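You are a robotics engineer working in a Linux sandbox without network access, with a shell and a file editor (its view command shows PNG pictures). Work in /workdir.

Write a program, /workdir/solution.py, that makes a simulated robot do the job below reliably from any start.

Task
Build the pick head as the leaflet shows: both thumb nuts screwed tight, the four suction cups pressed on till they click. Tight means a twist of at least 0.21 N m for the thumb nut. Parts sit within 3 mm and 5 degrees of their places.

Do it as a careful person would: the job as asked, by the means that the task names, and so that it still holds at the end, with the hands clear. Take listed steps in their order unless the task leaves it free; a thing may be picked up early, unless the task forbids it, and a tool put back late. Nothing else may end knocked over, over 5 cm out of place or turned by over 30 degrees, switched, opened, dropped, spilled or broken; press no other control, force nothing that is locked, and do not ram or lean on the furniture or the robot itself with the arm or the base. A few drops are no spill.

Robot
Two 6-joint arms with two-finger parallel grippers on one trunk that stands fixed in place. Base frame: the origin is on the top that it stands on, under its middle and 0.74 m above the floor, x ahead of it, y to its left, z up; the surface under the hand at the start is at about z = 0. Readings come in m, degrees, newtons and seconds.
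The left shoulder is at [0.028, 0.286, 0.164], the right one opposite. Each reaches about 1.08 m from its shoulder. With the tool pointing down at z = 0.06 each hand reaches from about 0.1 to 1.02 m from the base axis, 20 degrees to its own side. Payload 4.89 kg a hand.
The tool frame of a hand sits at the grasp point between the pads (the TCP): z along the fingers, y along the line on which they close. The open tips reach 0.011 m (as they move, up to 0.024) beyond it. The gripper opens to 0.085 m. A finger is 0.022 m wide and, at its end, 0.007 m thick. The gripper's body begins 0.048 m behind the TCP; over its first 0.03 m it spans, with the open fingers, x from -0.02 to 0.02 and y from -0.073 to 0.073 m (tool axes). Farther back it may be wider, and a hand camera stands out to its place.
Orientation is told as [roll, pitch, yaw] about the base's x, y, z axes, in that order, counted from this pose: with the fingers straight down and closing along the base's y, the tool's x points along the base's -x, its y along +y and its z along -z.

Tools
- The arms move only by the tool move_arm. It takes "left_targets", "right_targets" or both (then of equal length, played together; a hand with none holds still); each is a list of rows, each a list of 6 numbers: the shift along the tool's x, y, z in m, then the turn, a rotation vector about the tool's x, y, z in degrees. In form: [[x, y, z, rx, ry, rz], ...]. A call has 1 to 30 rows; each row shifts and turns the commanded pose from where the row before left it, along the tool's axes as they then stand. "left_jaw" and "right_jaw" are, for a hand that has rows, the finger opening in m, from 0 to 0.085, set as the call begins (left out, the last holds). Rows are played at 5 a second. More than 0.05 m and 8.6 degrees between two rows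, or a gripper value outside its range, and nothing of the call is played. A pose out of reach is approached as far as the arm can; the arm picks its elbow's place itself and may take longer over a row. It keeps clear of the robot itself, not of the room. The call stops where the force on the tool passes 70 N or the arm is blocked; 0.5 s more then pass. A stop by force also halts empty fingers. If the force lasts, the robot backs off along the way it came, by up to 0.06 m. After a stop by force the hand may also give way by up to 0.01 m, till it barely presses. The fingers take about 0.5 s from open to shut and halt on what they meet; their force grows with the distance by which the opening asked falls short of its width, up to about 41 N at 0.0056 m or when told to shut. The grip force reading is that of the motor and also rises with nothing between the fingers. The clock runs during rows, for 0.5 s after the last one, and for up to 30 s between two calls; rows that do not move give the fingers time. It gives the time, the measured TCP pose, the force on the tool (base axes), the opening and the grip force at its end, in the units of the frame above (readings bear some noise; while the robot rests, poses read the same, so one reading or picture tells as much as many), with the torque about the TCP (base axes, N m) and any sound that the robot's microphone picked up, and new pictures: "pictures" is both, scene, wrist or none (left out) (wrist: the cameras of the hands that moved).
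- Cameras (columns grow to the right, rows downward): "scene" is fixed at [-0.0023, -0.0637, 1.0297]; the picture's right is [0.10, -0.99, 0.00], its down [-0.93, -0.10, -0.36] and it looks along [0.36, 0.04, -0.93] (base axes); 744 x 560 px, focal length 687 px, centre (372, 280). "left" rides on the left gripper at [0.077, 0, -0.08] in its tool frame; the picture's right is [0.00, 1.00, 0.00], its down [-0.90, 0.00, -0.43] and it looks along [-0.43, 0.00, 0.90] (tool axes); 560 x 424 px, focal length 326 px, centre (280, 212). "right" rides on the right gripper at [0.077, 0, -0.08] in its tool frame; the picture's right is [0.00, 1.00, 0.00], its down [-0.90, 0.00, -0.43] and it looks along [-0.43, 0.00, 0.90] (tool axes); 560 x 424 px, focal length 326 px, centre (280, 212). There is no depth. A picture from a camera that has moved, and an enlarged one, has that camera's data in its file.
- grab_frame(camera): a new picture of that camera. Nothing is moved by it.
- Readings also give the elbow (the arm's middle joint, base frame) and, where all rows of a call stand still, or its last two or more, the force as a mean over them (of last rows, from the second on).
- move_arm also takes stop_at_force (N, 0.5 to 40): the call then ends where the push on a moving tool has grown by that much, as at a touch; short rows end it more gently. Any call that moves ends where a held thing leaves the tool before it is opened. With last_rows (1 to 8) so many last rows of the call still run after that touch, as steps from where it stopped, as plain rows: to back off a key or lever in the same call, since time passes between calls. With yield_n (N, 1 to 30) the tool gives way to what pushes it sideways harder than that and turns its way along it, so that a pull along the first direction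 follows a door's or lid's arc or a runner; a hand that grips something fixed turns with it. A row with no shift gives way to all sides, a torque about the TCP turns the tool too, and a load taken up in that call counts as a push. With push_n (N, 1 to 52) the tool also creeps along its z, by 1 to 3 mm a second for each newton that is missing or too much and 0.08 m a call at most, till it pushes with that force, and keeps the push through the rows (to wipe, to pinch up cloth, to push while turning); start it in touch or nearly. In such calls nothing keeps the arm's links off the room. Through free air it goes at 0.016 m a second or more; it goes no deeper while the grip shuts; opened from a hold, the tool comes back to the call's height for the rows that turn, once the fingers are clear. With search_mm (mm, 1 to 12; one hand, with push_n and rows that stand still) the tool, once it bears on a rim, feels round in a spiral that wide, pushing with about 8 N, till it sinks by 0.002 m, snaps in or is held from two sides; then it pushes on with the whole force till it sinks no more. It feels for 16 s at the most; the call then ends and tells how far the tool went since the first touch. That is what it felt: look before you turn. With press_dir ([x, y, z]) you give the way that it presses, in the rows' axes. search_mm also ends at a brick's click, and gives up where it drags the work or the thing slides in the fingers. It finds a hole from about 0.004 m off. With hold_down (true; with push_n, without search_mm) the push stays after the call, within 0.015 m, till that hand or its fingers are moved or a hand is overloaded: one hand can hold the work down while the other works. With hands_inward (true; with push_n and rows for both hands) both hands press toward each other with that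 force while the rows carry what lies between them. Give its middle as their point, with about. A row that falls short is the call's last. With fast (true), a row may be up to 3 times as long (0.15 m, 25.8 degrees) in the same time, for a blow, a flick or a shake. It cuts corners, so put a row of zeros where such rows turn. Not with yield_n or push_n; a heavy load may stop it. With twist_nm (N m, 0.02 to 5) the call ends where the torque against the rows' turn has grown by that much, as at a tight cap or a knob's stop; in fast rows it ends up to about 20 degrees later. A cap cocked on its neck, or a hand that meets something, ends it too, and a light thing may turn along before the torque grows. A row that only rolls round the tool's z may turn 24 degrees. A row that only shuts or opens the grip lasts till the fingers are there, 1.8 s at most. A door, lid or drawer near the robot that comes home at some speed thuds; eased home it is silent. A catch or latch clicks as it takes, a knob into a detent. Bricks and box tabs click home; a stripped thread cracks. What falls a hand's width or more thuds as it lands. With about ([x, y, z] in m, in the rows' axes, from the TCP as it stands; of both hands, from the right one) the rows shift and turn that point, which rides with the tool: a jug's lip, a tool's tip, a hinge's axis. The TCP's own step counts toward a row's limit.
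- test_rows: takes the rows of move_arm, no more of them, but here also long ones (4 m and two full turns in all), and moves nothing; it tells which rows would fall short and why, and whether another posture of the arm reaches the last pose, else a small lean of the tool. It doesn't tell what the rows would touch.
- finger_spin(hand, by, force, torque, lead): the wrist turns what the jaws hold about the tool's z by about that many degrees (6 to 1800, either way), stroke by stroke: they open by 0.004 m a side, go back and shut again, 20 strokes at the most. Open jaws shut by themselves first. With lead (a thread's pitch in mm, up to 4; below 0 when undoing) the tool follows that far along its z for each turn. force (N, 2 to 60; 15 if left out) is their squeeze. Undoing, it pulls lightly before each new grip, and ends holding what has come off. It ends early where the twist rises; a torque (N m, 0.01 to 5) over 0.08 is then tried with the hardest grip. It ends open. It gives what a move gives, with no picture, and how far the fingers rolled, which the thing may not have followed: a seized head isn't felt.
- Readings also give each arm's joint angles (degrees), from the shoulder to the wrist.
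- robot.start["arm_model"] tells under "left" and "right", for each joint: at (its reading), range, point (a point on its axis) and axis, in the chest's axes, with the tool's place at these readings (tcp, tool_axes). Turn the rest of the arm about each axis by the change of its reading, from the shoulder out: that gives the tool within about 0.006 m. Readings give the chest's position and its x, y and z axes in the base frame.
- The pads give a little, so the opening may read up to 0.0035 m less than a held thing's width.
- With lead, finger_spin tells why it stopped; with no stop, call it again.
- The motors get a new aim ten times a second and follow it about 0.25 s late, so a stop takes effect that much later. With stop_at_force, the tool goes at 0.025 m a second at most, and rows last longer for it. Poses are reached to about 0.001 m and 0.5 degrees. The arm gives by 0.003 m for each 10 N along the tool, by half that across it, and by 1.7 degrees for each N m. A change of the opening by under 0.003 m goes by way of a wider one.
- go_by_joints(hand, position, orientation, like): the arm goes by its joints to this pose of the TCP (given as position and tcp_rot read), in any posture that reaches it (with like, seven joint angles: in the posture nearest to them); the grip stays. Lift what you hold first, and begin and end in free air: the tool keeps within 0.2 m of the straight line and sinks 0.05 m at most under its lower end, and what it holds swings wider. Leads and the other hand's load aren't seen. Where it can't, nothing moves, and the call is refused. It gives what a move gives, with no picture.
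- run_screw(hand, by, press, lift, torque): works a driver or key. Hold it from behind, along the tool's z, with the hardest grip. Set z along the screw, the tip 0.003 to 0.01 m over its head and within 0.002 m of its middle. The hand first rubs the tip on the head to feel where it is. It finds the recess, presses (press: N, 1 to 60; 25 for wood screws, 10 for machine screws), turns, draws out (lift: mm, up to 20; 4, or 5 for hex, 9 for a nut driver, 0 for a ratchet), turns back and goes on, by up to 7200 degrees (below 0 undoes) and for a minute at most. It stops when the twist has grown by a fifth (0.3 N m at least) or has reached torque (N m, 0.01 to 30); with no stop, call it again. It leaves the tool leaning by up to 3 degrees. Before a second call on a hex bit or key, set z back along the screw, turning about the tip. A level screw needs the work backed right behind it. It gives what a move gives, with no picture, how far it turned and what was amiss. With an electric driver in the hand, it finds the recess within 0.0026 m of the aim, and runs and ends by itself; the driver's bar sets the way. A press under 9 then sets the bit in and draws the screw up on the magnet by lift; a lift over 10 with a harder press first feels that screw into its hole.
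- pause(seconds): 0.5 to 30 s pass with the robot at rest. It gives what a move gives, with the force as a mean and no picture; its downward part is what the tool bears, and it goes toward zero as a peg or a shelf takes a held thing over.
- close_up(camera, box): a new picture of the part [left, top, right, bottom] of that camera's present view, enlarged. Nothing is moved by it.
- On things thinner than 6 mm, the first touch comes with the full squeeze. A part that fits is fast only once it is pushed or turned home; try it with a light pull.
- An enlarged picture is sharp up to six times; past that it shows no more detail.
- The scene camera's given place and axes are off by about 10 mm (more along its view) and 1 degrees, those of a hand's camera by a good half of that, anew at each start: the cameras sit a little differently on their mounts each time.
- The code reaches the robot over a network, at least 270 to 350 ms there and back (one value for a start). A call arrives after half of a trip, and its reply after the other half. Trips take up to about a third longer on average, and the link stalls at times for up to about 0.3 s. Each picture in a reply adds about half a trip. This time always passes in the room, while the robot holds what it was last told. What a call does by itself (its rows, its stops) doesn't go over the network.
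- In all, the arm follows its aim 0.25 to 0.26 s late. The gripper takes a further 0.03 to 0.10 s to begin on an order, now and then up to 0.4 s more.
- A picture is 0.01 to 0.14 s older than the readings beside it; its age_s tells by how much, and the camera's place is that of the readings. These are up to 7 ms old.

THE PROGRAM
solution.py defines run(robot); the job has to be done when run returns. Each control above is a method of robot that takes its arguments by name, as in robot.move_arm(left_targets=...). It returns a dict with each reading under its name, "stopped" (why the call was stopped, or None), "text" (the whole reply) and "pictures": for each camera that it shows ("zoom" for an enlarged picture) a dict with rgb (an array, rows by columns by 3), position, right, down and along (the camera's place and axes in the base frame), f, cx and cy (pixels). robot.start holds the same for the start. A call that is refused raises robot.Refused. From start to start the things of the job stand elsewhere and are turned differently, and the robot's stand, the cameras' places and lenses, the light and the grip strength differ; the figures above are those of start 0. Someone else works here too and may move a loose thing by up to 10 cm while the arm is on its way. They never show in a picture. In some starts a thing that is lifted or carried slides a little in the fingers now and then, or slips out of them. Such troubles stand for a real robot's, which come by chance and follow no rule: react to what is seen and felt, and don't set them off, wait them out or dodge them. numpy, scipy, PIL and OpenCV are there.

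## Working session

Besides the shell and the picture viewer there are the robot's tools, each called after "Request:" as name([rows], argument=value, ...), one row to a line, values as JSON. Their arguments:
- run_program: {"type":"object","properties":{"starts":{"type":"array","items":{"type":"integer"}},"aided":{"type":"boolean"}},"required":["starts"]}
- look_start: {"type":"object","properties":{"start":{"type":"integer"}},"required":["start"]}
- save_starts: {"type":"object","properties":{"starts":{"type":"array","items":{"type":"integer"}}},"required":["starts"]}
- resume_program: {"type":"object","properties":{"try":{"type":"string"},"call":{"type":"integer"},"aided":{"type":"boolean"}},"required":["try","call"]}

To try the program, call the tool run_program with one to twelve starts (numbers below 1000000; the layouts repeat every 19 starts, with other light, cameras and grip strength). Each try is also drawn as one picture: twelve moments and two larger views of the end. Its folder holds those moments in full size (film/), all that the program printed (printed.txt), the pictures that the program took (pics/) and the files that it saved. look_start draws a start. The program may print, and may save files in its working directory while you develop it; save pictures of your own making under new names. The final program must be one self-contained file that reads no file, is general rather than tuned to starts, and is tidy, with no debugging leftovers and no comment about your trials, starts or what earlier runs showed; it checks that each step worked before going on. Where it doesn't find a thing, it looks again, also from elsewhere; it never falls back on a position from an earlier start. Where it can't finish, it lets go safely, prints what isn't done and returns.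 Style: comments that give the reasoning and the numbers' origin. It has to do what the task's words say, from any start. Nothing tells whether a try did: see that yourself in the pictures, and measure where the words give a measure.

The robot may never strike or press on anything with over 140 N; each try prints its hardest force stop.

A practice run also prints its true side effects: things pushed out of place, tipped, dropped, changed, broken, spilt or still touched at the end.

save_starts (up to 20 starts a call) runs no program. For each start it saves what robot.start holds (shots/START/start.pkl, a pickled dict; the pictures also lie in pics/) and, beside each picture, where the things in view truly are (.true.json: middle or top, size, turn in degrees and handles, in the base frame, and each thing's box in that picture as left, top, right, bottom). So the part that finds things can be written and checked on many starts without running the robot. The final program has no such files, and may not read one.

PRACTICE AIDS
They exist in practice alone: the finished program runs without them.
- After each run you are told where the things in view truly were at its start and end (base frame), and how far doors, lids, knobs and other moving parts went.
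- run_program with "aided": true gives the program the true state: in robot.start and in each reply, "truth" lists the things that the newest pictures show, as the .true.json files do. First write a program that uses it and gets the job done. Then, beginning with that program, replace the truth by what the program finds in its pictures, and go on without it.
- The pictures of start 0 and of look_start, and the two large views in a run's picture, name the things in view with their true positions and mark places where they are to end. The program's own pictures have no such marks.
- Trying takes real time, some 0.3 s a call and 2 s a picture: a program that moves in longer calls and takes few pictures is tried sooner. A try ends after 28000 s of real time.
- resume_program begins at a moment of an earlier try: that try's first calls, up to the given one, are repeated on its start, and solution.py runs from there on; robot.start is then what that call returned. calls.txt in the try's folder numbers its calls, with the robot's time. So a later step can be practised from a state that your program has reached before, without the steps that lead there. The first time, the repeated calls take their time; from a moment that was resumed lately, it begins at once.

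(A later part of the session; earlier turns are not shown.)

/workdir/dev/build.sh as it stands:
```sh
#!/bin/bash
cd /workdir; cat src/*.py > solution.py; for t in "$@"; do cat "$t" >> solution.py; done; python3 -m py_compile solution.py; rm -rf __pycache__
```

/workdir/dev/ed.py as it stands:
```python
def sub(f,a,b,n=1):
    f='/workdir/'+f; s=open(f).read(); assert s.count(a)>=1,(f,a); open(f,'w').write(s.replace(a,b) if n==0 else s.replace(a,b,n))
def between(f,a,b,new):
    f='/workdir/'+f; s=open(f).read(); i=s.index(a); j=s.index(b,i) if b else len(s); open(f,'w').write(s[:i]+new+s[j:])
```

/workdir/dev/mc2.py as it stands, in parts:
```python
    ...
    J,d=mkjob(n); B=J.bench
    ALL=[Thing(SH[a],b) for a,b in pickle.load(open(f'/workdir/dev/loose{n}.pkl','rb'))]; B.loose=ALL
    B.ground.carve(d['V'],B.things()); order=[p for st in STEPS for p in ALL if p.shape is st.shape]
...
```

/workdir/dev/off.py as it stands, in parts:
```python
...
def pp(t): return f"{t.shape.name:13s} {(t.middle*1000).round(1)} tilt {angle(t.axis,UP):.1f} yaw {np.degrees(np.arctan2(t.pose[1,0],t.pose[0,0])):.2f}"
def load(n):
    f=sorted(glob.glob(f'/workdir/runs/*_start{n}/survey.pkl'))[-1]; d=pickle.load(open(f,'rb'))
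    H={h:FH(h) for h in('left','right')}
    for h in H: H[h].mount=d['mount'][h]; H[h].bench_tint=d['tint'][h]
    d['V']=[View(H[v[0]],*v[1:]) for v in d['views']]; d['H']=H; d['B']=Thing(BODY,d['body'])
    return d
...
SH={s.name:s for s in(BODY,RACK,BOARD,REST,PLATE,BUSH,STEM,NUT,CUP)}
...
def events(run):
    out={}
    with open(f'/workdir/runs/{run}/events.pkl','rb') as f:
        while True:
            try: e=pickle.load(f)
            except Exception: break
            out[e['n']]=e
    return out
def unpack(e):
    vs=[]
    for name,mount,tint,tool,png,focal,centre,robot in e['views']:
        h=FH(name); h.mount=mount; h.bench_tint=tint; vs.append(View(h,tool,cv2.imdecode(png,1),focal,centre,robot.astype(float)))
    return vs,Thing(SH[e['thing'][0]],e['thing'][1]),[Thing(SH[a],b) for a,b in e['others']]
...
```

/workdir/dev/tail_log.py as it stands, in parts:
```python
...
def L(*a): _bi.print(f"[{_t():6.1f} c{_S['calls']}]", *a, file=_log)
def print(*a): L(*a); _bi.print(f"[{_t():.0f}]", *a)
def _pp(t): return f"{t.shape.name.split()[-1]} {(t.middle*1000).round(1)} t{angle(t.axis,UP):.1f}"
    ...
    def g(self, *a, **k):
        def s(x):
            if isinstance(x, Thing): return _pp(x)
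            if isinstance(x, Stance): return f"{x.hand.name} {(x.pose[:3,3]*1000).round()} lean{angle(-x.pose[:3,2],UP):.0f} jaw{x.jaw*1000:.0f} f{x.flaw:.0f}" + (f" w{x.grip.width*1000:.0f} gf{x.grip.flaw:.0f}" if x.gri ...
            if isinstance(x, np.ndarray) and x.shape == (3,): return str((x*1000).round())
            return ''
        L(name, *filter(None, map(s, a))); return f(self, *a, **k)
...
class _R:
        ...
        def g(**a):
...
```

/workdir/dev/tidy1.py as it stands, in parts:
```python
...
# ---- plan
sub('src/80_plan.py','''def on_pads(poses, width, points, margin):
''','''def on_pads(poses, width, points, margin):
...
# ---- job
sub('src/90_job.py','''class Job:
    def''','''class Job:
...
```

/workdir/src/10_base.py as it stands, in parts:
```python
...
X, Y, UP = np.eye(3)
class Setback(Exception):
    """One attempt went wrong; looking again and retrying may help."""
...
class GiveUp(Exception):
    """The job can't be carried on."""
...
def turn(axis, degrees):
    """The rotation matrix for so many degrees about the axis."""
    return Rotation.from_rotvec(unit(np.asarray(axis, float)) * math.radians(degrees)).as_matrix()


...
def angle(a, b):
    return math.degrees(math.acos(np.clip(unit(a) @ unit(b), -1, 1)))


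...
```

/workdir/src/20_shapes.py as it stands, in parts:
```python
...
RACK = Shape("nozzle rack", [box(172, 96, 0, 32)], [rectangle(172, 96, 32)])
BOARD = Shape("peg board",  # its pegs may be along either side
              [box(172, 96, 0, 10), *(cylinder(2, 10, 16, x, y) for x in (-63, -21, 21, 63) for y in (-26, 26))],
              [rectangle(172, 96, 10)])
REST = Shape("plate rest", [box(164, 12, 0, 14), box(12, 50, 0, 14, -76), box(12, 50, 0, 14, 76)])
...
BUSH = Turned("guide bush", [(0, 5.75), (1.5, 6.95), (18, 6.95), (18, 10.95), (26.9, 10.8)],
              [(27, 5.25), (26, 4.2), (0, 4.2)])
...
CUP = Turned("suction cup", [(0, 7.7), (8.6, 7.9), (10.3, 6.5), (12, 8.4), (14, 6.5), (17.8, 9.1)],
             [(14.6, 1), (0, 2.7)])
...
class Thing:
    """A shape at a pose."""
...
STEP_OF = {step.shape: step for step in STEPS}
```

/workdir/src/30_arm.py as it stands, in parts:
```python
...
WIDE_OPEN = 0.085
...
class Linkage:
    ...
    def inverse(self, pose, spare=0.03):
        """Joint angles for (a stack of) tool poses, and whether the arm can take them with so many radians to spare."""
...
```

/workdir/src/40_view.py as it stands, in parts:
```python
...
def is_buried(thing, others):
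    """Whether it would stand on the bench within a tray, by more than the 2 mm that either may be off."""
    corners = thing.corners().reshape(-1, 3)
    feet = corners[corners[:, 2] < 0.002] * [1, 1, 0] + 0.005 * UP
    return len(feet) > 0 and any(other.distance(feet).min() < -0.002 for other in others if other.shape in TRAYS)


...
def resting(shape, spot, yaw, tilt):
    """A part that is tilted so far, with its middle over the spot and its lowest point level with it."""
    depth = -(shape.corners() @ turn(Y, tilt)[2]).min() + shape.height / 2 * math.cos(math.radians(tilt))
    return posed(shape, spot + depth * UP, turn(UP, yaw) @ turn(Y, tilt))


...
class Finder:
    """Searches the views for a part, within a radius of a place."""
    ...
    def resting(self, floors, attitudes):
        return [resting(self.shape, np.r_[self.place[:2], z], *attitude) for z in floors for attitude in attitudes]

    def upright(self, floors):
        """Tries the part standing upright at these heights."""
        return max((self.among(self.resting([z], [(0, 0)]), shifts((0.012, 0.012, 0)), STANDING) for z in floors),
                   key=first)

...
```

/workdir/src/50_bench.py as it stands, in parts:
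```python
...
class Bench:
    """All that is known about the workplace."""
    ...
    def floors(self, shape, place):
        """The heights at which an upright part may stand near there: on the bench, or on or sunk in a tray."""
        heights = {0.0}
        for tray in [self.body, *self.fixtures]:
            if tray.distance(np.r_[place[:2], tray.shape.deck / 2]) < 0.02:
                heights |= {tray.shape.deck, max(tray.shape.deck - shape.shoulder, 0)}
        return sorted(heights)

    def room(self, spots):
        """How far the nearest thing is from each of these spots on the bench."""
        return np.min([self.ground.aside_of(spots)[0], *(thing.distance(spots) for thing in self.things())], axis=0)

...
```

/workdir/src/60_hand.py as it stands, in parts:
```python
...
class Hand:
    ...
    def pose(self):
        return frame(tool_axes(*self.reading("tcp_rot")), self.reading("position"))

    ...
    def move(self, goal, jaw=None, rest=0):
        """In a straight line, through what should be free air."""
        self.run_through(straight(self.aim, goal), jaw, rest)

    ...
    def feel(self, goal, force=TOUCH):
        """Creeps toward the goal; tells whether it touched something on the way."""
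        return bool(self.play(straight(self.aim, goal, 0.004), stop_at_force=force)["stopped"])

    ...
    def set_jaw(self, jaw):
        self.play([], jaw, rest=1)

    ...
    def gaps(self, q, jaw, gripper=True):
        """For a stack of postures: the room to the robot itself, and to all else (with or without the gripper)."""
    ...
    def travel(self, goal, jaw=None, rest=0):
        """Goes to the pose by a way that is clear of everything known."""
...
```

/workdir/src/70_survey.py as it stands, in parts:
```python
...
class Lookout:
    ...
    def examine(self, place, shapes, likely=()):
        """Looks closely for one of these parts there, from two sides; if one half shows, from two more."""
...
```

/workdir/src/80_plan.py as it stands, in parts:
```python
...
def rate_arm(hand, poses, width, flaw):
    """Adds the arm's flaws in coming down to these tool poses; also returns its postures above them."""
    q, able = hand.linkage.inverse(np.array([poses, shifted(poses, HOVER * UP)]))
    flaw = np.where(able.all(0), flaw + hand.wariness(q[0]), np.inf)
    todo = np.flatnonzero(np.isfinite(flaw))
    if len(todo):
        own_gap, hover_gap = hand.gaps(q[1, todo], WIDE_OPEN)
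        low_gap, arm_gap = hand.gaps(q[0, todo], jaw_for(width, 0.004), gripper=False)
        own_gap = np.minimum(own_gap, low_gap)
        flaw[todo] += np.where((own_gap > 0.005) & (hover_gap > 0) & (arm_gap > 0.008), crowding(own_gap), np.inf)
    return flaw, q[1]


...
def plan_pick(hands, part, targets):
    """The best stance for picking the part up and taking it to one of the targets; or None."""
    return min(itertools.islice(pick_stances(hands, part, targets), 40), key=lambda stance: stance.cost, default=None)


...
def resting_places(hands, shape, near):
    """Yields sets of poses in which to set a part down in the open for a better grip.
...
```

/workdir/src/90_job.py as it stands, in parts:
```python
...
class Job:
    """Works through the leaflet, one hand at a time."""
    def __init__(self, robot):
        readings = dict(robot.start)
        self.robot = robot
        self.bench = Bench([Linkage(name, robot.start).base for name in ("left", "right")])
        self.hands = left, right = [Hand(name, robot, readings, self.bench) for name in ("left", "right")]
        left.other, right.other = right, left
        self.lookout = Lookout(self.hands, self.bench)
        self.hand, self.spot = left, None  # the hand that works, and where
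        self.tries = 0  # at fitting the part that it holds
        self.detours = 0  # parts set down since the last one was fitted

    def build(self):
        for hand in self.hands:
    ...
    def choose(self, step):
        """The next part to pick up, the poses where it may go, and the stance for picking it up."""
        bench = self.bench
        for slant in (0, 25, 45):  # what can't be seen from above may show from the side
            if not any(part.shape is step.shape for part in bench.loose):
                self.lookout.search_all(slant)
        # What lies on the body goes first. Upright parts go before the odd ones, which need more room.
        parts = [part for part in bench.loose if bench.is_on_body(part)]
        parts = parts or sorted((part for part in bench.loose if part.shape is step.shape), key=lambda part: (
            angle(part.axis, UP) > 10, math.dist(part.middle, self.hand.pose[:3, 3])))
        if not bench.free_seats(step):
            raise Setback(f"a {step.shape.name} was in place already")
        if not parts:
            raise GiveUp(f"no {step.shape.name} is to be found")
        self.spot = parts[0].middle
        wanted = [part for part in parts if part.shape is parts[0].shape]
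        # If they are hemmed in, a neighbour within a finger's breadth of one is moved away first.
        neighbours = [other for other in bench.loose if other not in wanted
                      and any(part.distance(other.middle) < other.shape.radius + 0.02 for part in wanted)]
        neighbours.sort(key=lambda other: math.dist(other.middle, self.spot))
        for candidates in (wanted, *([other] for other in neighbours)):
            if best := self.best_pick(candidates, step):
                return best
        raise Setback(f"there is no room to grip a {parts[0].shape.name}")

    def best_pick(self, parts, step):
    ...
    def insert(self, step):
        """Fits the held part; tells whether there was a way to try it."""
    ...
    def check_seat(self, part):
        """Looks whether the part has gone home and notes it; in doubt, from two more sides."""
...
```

```bash
cd /workdir; python3 - <<'E'
import sys; sys.path.insert(0,'/workdir/dev')
from ed import *
sub('src/80_plan.py','(own_gap > 0.005)','(own_gap > -0.01)')
E
cat > dev/tail_ped.py <<'E'


# ---- dev only: how near the pedestals and the mast will the controller go?
def _wt(self, step):
    if step.shape is not BUSH: return
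    B = self.bench; rng = np.random.default_rng(1); n = 0
    for k in range(200):
        c, r0 = [((0.06, 0.42), 0.075), ((0.06, -0.42), 0.075), ((0, 0), 0.05)][k % 3]
        a = rng.uniform(-80, 80); r = r0 + rng.uniform(0.012, 0.03); xy = np.r_[c, 0] + r * turn(UP, a) @ X
        part = resting(BUSH, xy, rng.uniform(0, 360), 78)
        if B.room(xy[None])[0] < 0.04: continue
        T = next(self.resting_places_at(xy)); s = plan_pick(self.hands, part, T)
        if s is None: L('none', _pp(part)); continue
        h = self.hand = s.hand; q, _ = h.linkage.inverse(np.array([s.hover, s.pose])); g = h.gaps(q[:1], WIDE_OPEN)[0][0], h.gaps(q[1:], s.jaw)[0][0]
        try:
            h.travel(s.hover, WIDE_OPEN); st = 'hover'; h.set_jaw(s.jaw); t = h.feel(s.pose); st = f'touch{t}'; left = np.linalg.norm(h.pose[:3, 3] - s.pose[:3, 3]); h.move(h.overhead); res = f'OK {st} {left*1000:.1f}'
        except Setback as e:
            res = f'{e} {np.linalg.norm(h.pose[:3, 3] - s.pose[:3, 3])*1000:.0f}'
            with contextlib.suppress(Setback): h.move(h.overhead)
        print(k % 3, (xy[:2] * 1000).round(), f'r{(r-r0)*1000:.0f}', h.name, f'lean{angle(-s.pose[:3,2],UP):.0f} gaps {g[0]*1000:.0f} {g[1]*1000:.0f}', res)
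        for h in self.hands: h.mishaps = []
        n += 1
        if n >= 16: break
def _rpa(self, xy):
    self.spot = xy
    yield [t for _, ts in self.resting_places(BUSH) for t in ts]
Job.work_through = _wt; Job.resting_places_at = _rpa
E
dev/build.sh dev/tail_log.py dev/tail_ped.py
```

```text
(no output)
```

Request:
run_program(starts=[699,0])

```text
start 699: the program ran to its end; ended at 636 s after 134 calls; force stops 0; side effects: none; picture: runs/030_start699/film.png
truly, at the start (base frame, m): guide bush middle [0.385, 0.149, 0.014], turned -99.0 degrees; nozzle stem middle [0.073, 0.162, 0.029], turned -10.0 degrees; guide bush middle [0.127, 0.206, 0.014], turned -145.0 degrees; nozzle stem middle [0.341, 0.148, 0.029], turned 65.0 degrees; guide bush middle [0.301, -0.031, 0.014], turned 10.0 degrees; guide bush middle [0.346, 0.279, 0.014], turned -159.0 degrees; nozzle stem middle [0.147, 0.012, 0.029], turned -80.0 degrees; keeper plate middle [0.35, 0.005, 0.018], turned -90.0 degrees; suction cup middle [0.315, -0.273, 0.009], turned -54.0 degrees; suction cup middle [0.349, -0.229, 0.009], turned -147.0 degrees; suction cup middle [0.411, -0.016, 0.009], turned 122.0 degrees; suction cup middle [0.179, -0.265, 0.019], turned -76.0 degrees; thumb nut middle [0.408, -0.119, 0.007], turned -73.0 degrees; thumb nut middle [0.2, -0.141, 0.017], turned -99.0 degrees; leaflet middle [0.554, -0.045, 0.133], turned -92.0 degrees; red plug-in card middle [0.34, 0.478, 0.028], turned 0.0 degrees
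truly, at the end (base frame, m): guide bush middle [0.385, 0.149, 0.014], turned -99.0 degrees; nozzle stem middle [0.073, 0.162, 0.029], turned -10.0 degrees; guide bush middle [0.127, 0.206, 0.014], turned -145.0 degrees; nozzle stem middle [0.341, 0.148, 0.029], turned 65.0 degrees; guide bush middle [0.301, -0.031, 0.014], turned 10.0 degrees; nozzle stem middle [0.103, 0.272, 0.029], turned -171.0 degrees; guide bush middle [0.346, 0.279, 0.014], turned -159.0 degrees; nozzle stem middle [0.147, 0.012, 0.029], turned -80.0 degrees; keeper plate middle [0.35, 0.005, 0.018], turned -90.0 degrees; suction cup middle [0.315, -0.273, 0.009], turned -54.0 degrees; suction cup middle [0.349, -0.229, 0.009], turned -147.0 degrees; suction cup middle [0.411, -0.016, 0.009], turned 122.0 degrees; suction cup middle [0.179, -0.265, 0.019], turned -76.0 degrees; thumb nut middle [0.408, -0.119, 0.007], turned -73.0 degrees; thumb nut middle [0.2, -0.141, 0.017], turned -99.0 degrees
[201] 2 [42. 55.] r19 left lean57 gaps 8 9 OK touchFalse 1.2
[218] 2 [64. -8.] r14 left lean57 gaps 24 6 OK touchFalse 1.8
[252] 0 [122. 352.] r17 left lean49 gaps 14 4 the left arm fell short 66
[267] 2 [21. 72.] r25 left lean12 gaps 17 1 the left arm fell short 276
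[313] 0 [133. 368.] r15 right lean33 gaps 17 11 the right arm fell short 65
[322] 1 [ 149. -416.] r14 right lean57 gaps 15 2 the right arm fell short 67
[335] 0 [ 87. 327.] r22 right lean12 gaps -1 -5 the right arm fell short 76
[359] 2 [46. 47.] r15 left lean12 gaps -1 -5 the left arm fell short 43
[407] 0 [118. 353.] r13 right lean33 gaps 40 19 the right arm fell short 62
[439] 1 [ 115. -333.] r28 left lean46 gaps 25 14 the left arm fell short 63
[491] 2 [48. 62.] r28 right lean27 gaps 29 16 OK touchFalse 1.7
[505] 0 [136. 354.] r26 right lean12 gaps 1 2 the right arm fell short 111
[549] 2 [ 41. -55.] r19 left lean57 gaps 35 10 OK touchFalse 2.0
[582] 2 [ 33. -65.] r23 left lean27 gaps 10 6 OK touchFalse 1.1
[600] 0 [157. 398.] r24 left lean31 gaps 11 4 the left arm stopped: stopped in row 25 (left hand): the arm was blocked (arm near the robot's body); the commanded pose is now the measured one 106
[630] 1 [ 159. -396.] r27 left lean46 gaps 27 14 the left arm fell short 65
[636] not done: 4 x guide bush to fit, 4 x nozzle stem to fit, 1 x keeper plate to fit, 2 x thumb nut to fit, 4 x suction cup to fit
[636] fitted 0 real 750 cpu 271 calls 134

start 0: the program ran to its end; ended at 662 s after 143 calls; force stops 0; side effects: none; picture: runs/030_start0/film.png
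truly, at the start (base frame, m): guide bush middle [0.195, 0.002, 0.014], turned 56.0 degrees; nozzle stem middle [0.228, 0.29, 0.029], turned -147.0 degrees; guide bush middle [0.178, 0.147, 0.014], turned -33.0 degrees; nozzle stem middle [0.5, 0.159, 0.029], turned 69.0 degrees; guide bush middle [0.303, 0.293, 0.014], turned 41.0 degrees; nozzle stem middle [0.114, 0.036, 0.029], turned 57.0 degrees; guide bush middle [0.45, 0.153, 0.014], turned -39.0 degrees; nozzle stem middle [0.395, 0.142, 0.029], turned -65.0 degrees; keeper plate middle [0.409, -0.023, 0.018], turned -81.0 degrees; suction cup middle [0.425, -0.208, 0.009], turned -87.0 degrees; suction cup middle [0.417, -0.247, 0.009], turned 72.0 degrees; suction cup middle [0.35, -0.049, 0.009], turned -101.0 degrees; suction cup middle [0.377, -0.175, 0.009], turned 146.0 degrees; thumb nut middle [0.201, -0.318, 0.007], turned -75.0 degrees; thumb nut middle [0.425, -0.375, 0.007], turned 33.0 degrees; leaflet middle [0.616, -0.109, 0.133], turned -94.0 degrees
truly, at the end (base frame, m): guide bush middle [0.195, 0.002, 0.014], turned 56.0 degrees; nozzle stem middle [0.228, 0.29, 0.029], turned -147.0 degrees; guide bush middle [0.178, 0.147, 0.014], turned -33.0 degrees; nozzle stem middle [0.5, 0.159, 0.029], turned 69.0 degrees; guide bush middle [0.303, 0.293, 0.014], turned 41.0 degrees; nozzle stem middle [0.114, 0.036, 0.029], turned 57.0 degrees; guide bush middle [0.45, 0.153, 0.014], turned -39.0 degrees; nozzle stem middle [0.395, 0.142, 0.029], turned -65.0 degrees; keeper plate middle [0.409, -0.023, 0.018], turned -81.0 degrees; suction cup middle [0.425, -0.208, 0.009], turned -87.0 degrees; suction cup middle [0.417, -0.247, 0.009], turned 72.0 degrees; suction cup middle [0.35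, -0.049, 0.009], turned -101.0 degrees; suction cup middle [0.377, -0.175, 0.009], turned 146.0 degrees; thumb nut middle [0.201, -0.318, 0.007], turned -75.0 degrees; thumb nut middle [0.425, -0.375, 0.007], turned 33.0 degrees
[193] 2 [42. 55.] r19 left lean12 gaps -1 5 OK touchFalse 1.1
[212] 2 [64. -8.] r14 left lean57 gaps 24 6 OK touchFalse 0.6
[249] 0 [122. 352.] r17 left lean48 gaps 17 5 the left arm fell short 59
[294] 1 [ 138. -475.] r21 right lean33 gaps 21 18 the right arm fell short 81
[325] 2 [21. 72.] r25 left lean12 gaps 17 1 OK touchFalse 0.8
[344] 0 [133. 368.] r15 right lean15 gaps 11 9 the right arm fell short 90
[360] 1 [ 149. -416.] r14 right lean57 gaps 14 2 the right arm fell short 67
[373] 0 [ 87. 327.] r22 right lean12 gaps -1 -5 the right arm fell short 77
[402] 2 [46. 47.] r15 left lean12 gaps -1 -5 the left arm fell short 43
[455] 0 [118. 353.] r13 right lean33 gaps 40 19 the right arm fell short 63
[481] 1 [ 115. -333.] r28 right lean46 gaps 26 14 the right arm fell short 69
[532] 2 [48. 62.] r28 right lean27 gaps 29 16 OK touchFalse 0.3
[554] 0 [136. 354.] r26 left lean57 gaps 5 6 the left arm fell short 74
[600] 2 [ 41. -55.] r19 left lean27 gaps 26 5 the left arm fell short 26
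[637] 2 [ 33. -65.] r23 left lean27 gaps 7 4 the left arm fell short 36
[653] 1 [ 111. -336.] r23 right lean57 gaps 12 7 the right arm fell short 69
[662] not done: 4 x guide bush to fit, 4 x nozzle stem to fit, 1 x keeper plate to fit, 2 x thumb nut to fit, 4 x suction cup to fit
[662] fitted 0 real 790 cpu 306 calls 143
```

```bash
cd /workdir; python3 - <<'E'
import sys; sys.path.insert(0,'/workdir/dev')
from ed import *
sub('src/80_plan.py','(own_gap > -0.01)','(own_gap > 0.005)')
sub('src/90_job.py','''        raise Setback(f"there is no room to grip a {parts[0].shape.name}")
''','''        # A close look may show that it lies otherwise, or that what stands round it is smaller than it seemed.
        self.deadlocks += 1
        why = f"there is no room to grip a {parts[0].shape.name}"
        if self.deadlocks > 4:
            raise GiveUp(why)
        bench.loose.remove(parts[0])
        self.lookout.examine(self.spot, [parts[0].shape])
        raise Setback(why)
''')
sub('src/90_job.py','''        self.detours = 0  # parts set down since the last one was fitted
''','''        self.detours = 0  # parts set down since the last one was fitted
        self.deadlocks = 0  # times since then that no grip was found
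''')
sub('src/90_job.py','''        self.detours = 0
        self.check_seat(part)''','''        self.detours = self.deadlocks = 0
        self.check_seat(part)''')
E
grep -n "own_gap > " src/80_plan.py; grep -n deadlocks src/90_job.py; grep -n "TRAYS\|is_buried" src/*.py
cd dev; cat > t54.py <<'E'
from off import *
# far-view find of the cup on the board's corner, from the review views
E=events('029_start486'); vs,t,o=unpack(E[88]); print(pp(t),is_buried(t,o))
B=Bench([]); B.body=o[0]; B.fixtures=[x for x in o if x.shape in(RACK,BOARD,REST)]
for name,V in(('review',vs),('survey',unpack(E[2])[0])):
    like,p=Finder(CUP,V,t.middle+[0,0,.01],.07,o).upright(B.floors(CUP,t.middle)); print(name,pp(p),round(like,2))
# would any pose that was accepted in earlier runs now be refused?
n=0
for run in sorted(glob.glob('/workdir/runs/02[4-9]_*')):
    r=run.split('/')[-1]
    try: EE=events(r)
    except Exception: continue
    for e in EE.values():
        t=Thing(SH[e['thing'][0]],e['thing'][1]); o=[Thing(SH[a],b) for a,b in e['others']]
        if t.shape in STEP_OF and e['tag']!='load':
            n+=1
            if is_buried(t,o) and r!='029_start486': print(r,e['n'],e['tag'],pp(t))
print(n)
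E
OMP_NUM_THREADS=1 timeout 550 python3 t54.py
```

```text
117:        flaw[todo] += np.where((own_gap > 0.005) & (hover_gap > 0) & (arm_gap > 0.008), crowding(own_gap), np.inf)
25:        self.deadlocks = 0  # times since then that no grip was found
109:        self.deadlocks += 1
111:        if self.deadlocks > 4:
204:        self.detours = self.deadlocks = 0
src/20_shapes.py:125:TRAYS = (RACK, BOARD, BODY)  # parts may lie on these
src/40_view.py:228:def is_buried(thing, others):
src/40_view.py:232:    return len(feet) > 0 and any(other.distance(feet).min() < -0.002 for other in others if other.shape in TRAYS)
src/40_view.py:237:    return max(((likeness(thing, views, others) - is_buried(thing, others), thing) for thing in things), key=first)
src/70_survey.py:8:    trays = [thing for thing in known if thing.shape in TRAYS]
src/70_survey.py:43:        if thing.shape in TRAYS:
suction cup   [ 337.6 -337.9    8.9] tilt 0.0 yaw -9.27 True
review suction cup   [ 336.9 -337.1   18.9] tilt 0.0 yaw -4.01 0.8
survey suction cup   [ 336.1 -337.    18.9] tilt 0.0 yaw -1.26 0.73
026_start49 42 _rck/recheck nozzle stem   [284.2 213.6  29.3] tilt 0.0 yaw 18.96
026_start75 6 search nozzle stem   [340.4 355.4   8.4] tilt 103.3 yaw 88.98
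026_start75 7 search nozzle stem   [337.1 332.1   8.8] tilt 98.0 yaw -94.94
026_start75 9 search nozzle stem   [ 248.7 -106.8    8.8] tilt 98.0 yaw 92.05
026_start75 45 search nozzle stem   [277.7 180.8  26. ] tilt 149.7 yaw -59.81
026_start75 46 search nozzle stem   [276.5 224.3  24. ] tilt 149.1 yaw -59.79
026_start75 47 search nozzle stem   [274.8 265.6  23.9] tilt 148.5 yaw -60.22
026_start75 52 search nozzle stem   [273.2 306.2  23.8] tilt 149.7 yaw 0.11
026_start75 54 search nozzle stem   [275.4 179.3  22.8] tilt 147.3 yaw 20.02
1446
```

```bash
cd /workdir; python3 - <<'E'
import json,glob
for f in glob.glob('shots/11/pics/*.true.json'):
    d=json.load(open(f)); d=d if isinstance(d,list) else d.get('things',d)
    for t in d:
        if t['name']=='nozzle stem': print(f[-22:],t['centre'],t.get('tilt'))
E
grep -n "284\.\|28[0-9]\. 21" runs/026_start49/log.txt | cut -c1-200 | head; grep -E "#(6|7|9|45|46|47|52|54) " runs/026_start75/log.txt | cut -c1-150
```

```text
cs/000_scene.true.json [0.406, 0.151, 0.029] 0
cs/000_scene.true.json [0.11, 0.181, 0.029] 0
cs/000_scene.true.json [0.284, 0.216, 0.036] 0
cs/000_scene.true.json [0.393, 0.201, 0.029] 0
cs/000_right.true.json [0.406, 0.151, 0.029] 0
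cs/000_right.true.json [0.11, 0.181, 0.029] 0
cs/000_right.true.json [0.284, 0.216, 0.036] 0
cs/000_right.true.json [0.393, 0.201, 0.029] 0
ics/000_left.true.json [0.406, 0.151, 0.029] 0
ics/000_left.true.json [0.11, 0.181, 0.029] 0
ics/000_left.true.json [0.284, 0.216, 0.036] 0
ics/000_left.true.json [0.393, 0.201, 0.029] 0
103:[ 413.8 c196] pick stem [282.8 214.1  29.3] t0.0 right [283. 214.  62.] lean0 jaw24 f10 w12 gf10
104:[ 418.5 c199]   #42 _rck/recheck stem [284.2 213.6  29.3] t0.0 d[ 1.4 -0.5] 12.1 L0.54 
129:[ 487.9 c242]   #53 load nut [284.  103.9 135.2] t0.0 d[-0.  0.  0.] 0.0 L0.71
[ 218.0 c79]   #6 search stem [340.4 355.4   8.4] t103.3 L0.41
[ 233.6 c86]   #7 search stem [337.1 332.1   8.8] t98.0 L0.40
[ 265.0 c98]   #9 search stem [ 248.7 -106.8    8.8] t98.0 L0.36
[ 597.0 c260]   #45 search stem [277.7 180.8  26. ] t149.7 L0.28
[ 612.0 c266]   #46 search stem [276.5 224.3  24. ] t149.1 L0.23
[ 631.7 c272]   #47 search stem [274.8 265.6  23.9] t148.5 L0.24
[ 848.8 c340]   #52 search stem [273.2 306.2  23.8] t149.7 L0.26
[ 887.9 c352]   #54 search stem [275.4 179.3  22.8] t147.3 L0.22
```

```bash
cd /workdir; dev/build.sh dev/tail_log.py; awk 'length>120' src/*.py; cp -r src dev/src_v26; python3 -c "print([(s,s%19) for s in (344,486,1001,1102,1203,1304,1405,1506,1607,1708,1809,1910)])"
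```

```text
[(344, 2), (486, 11), (1001, 13), (1102, 0), (1203, 6), (1304, 12), (1405, 18), (1506, 5), (1607, 11), (1708, 17), (1809, 4), (1910, 10)]
```

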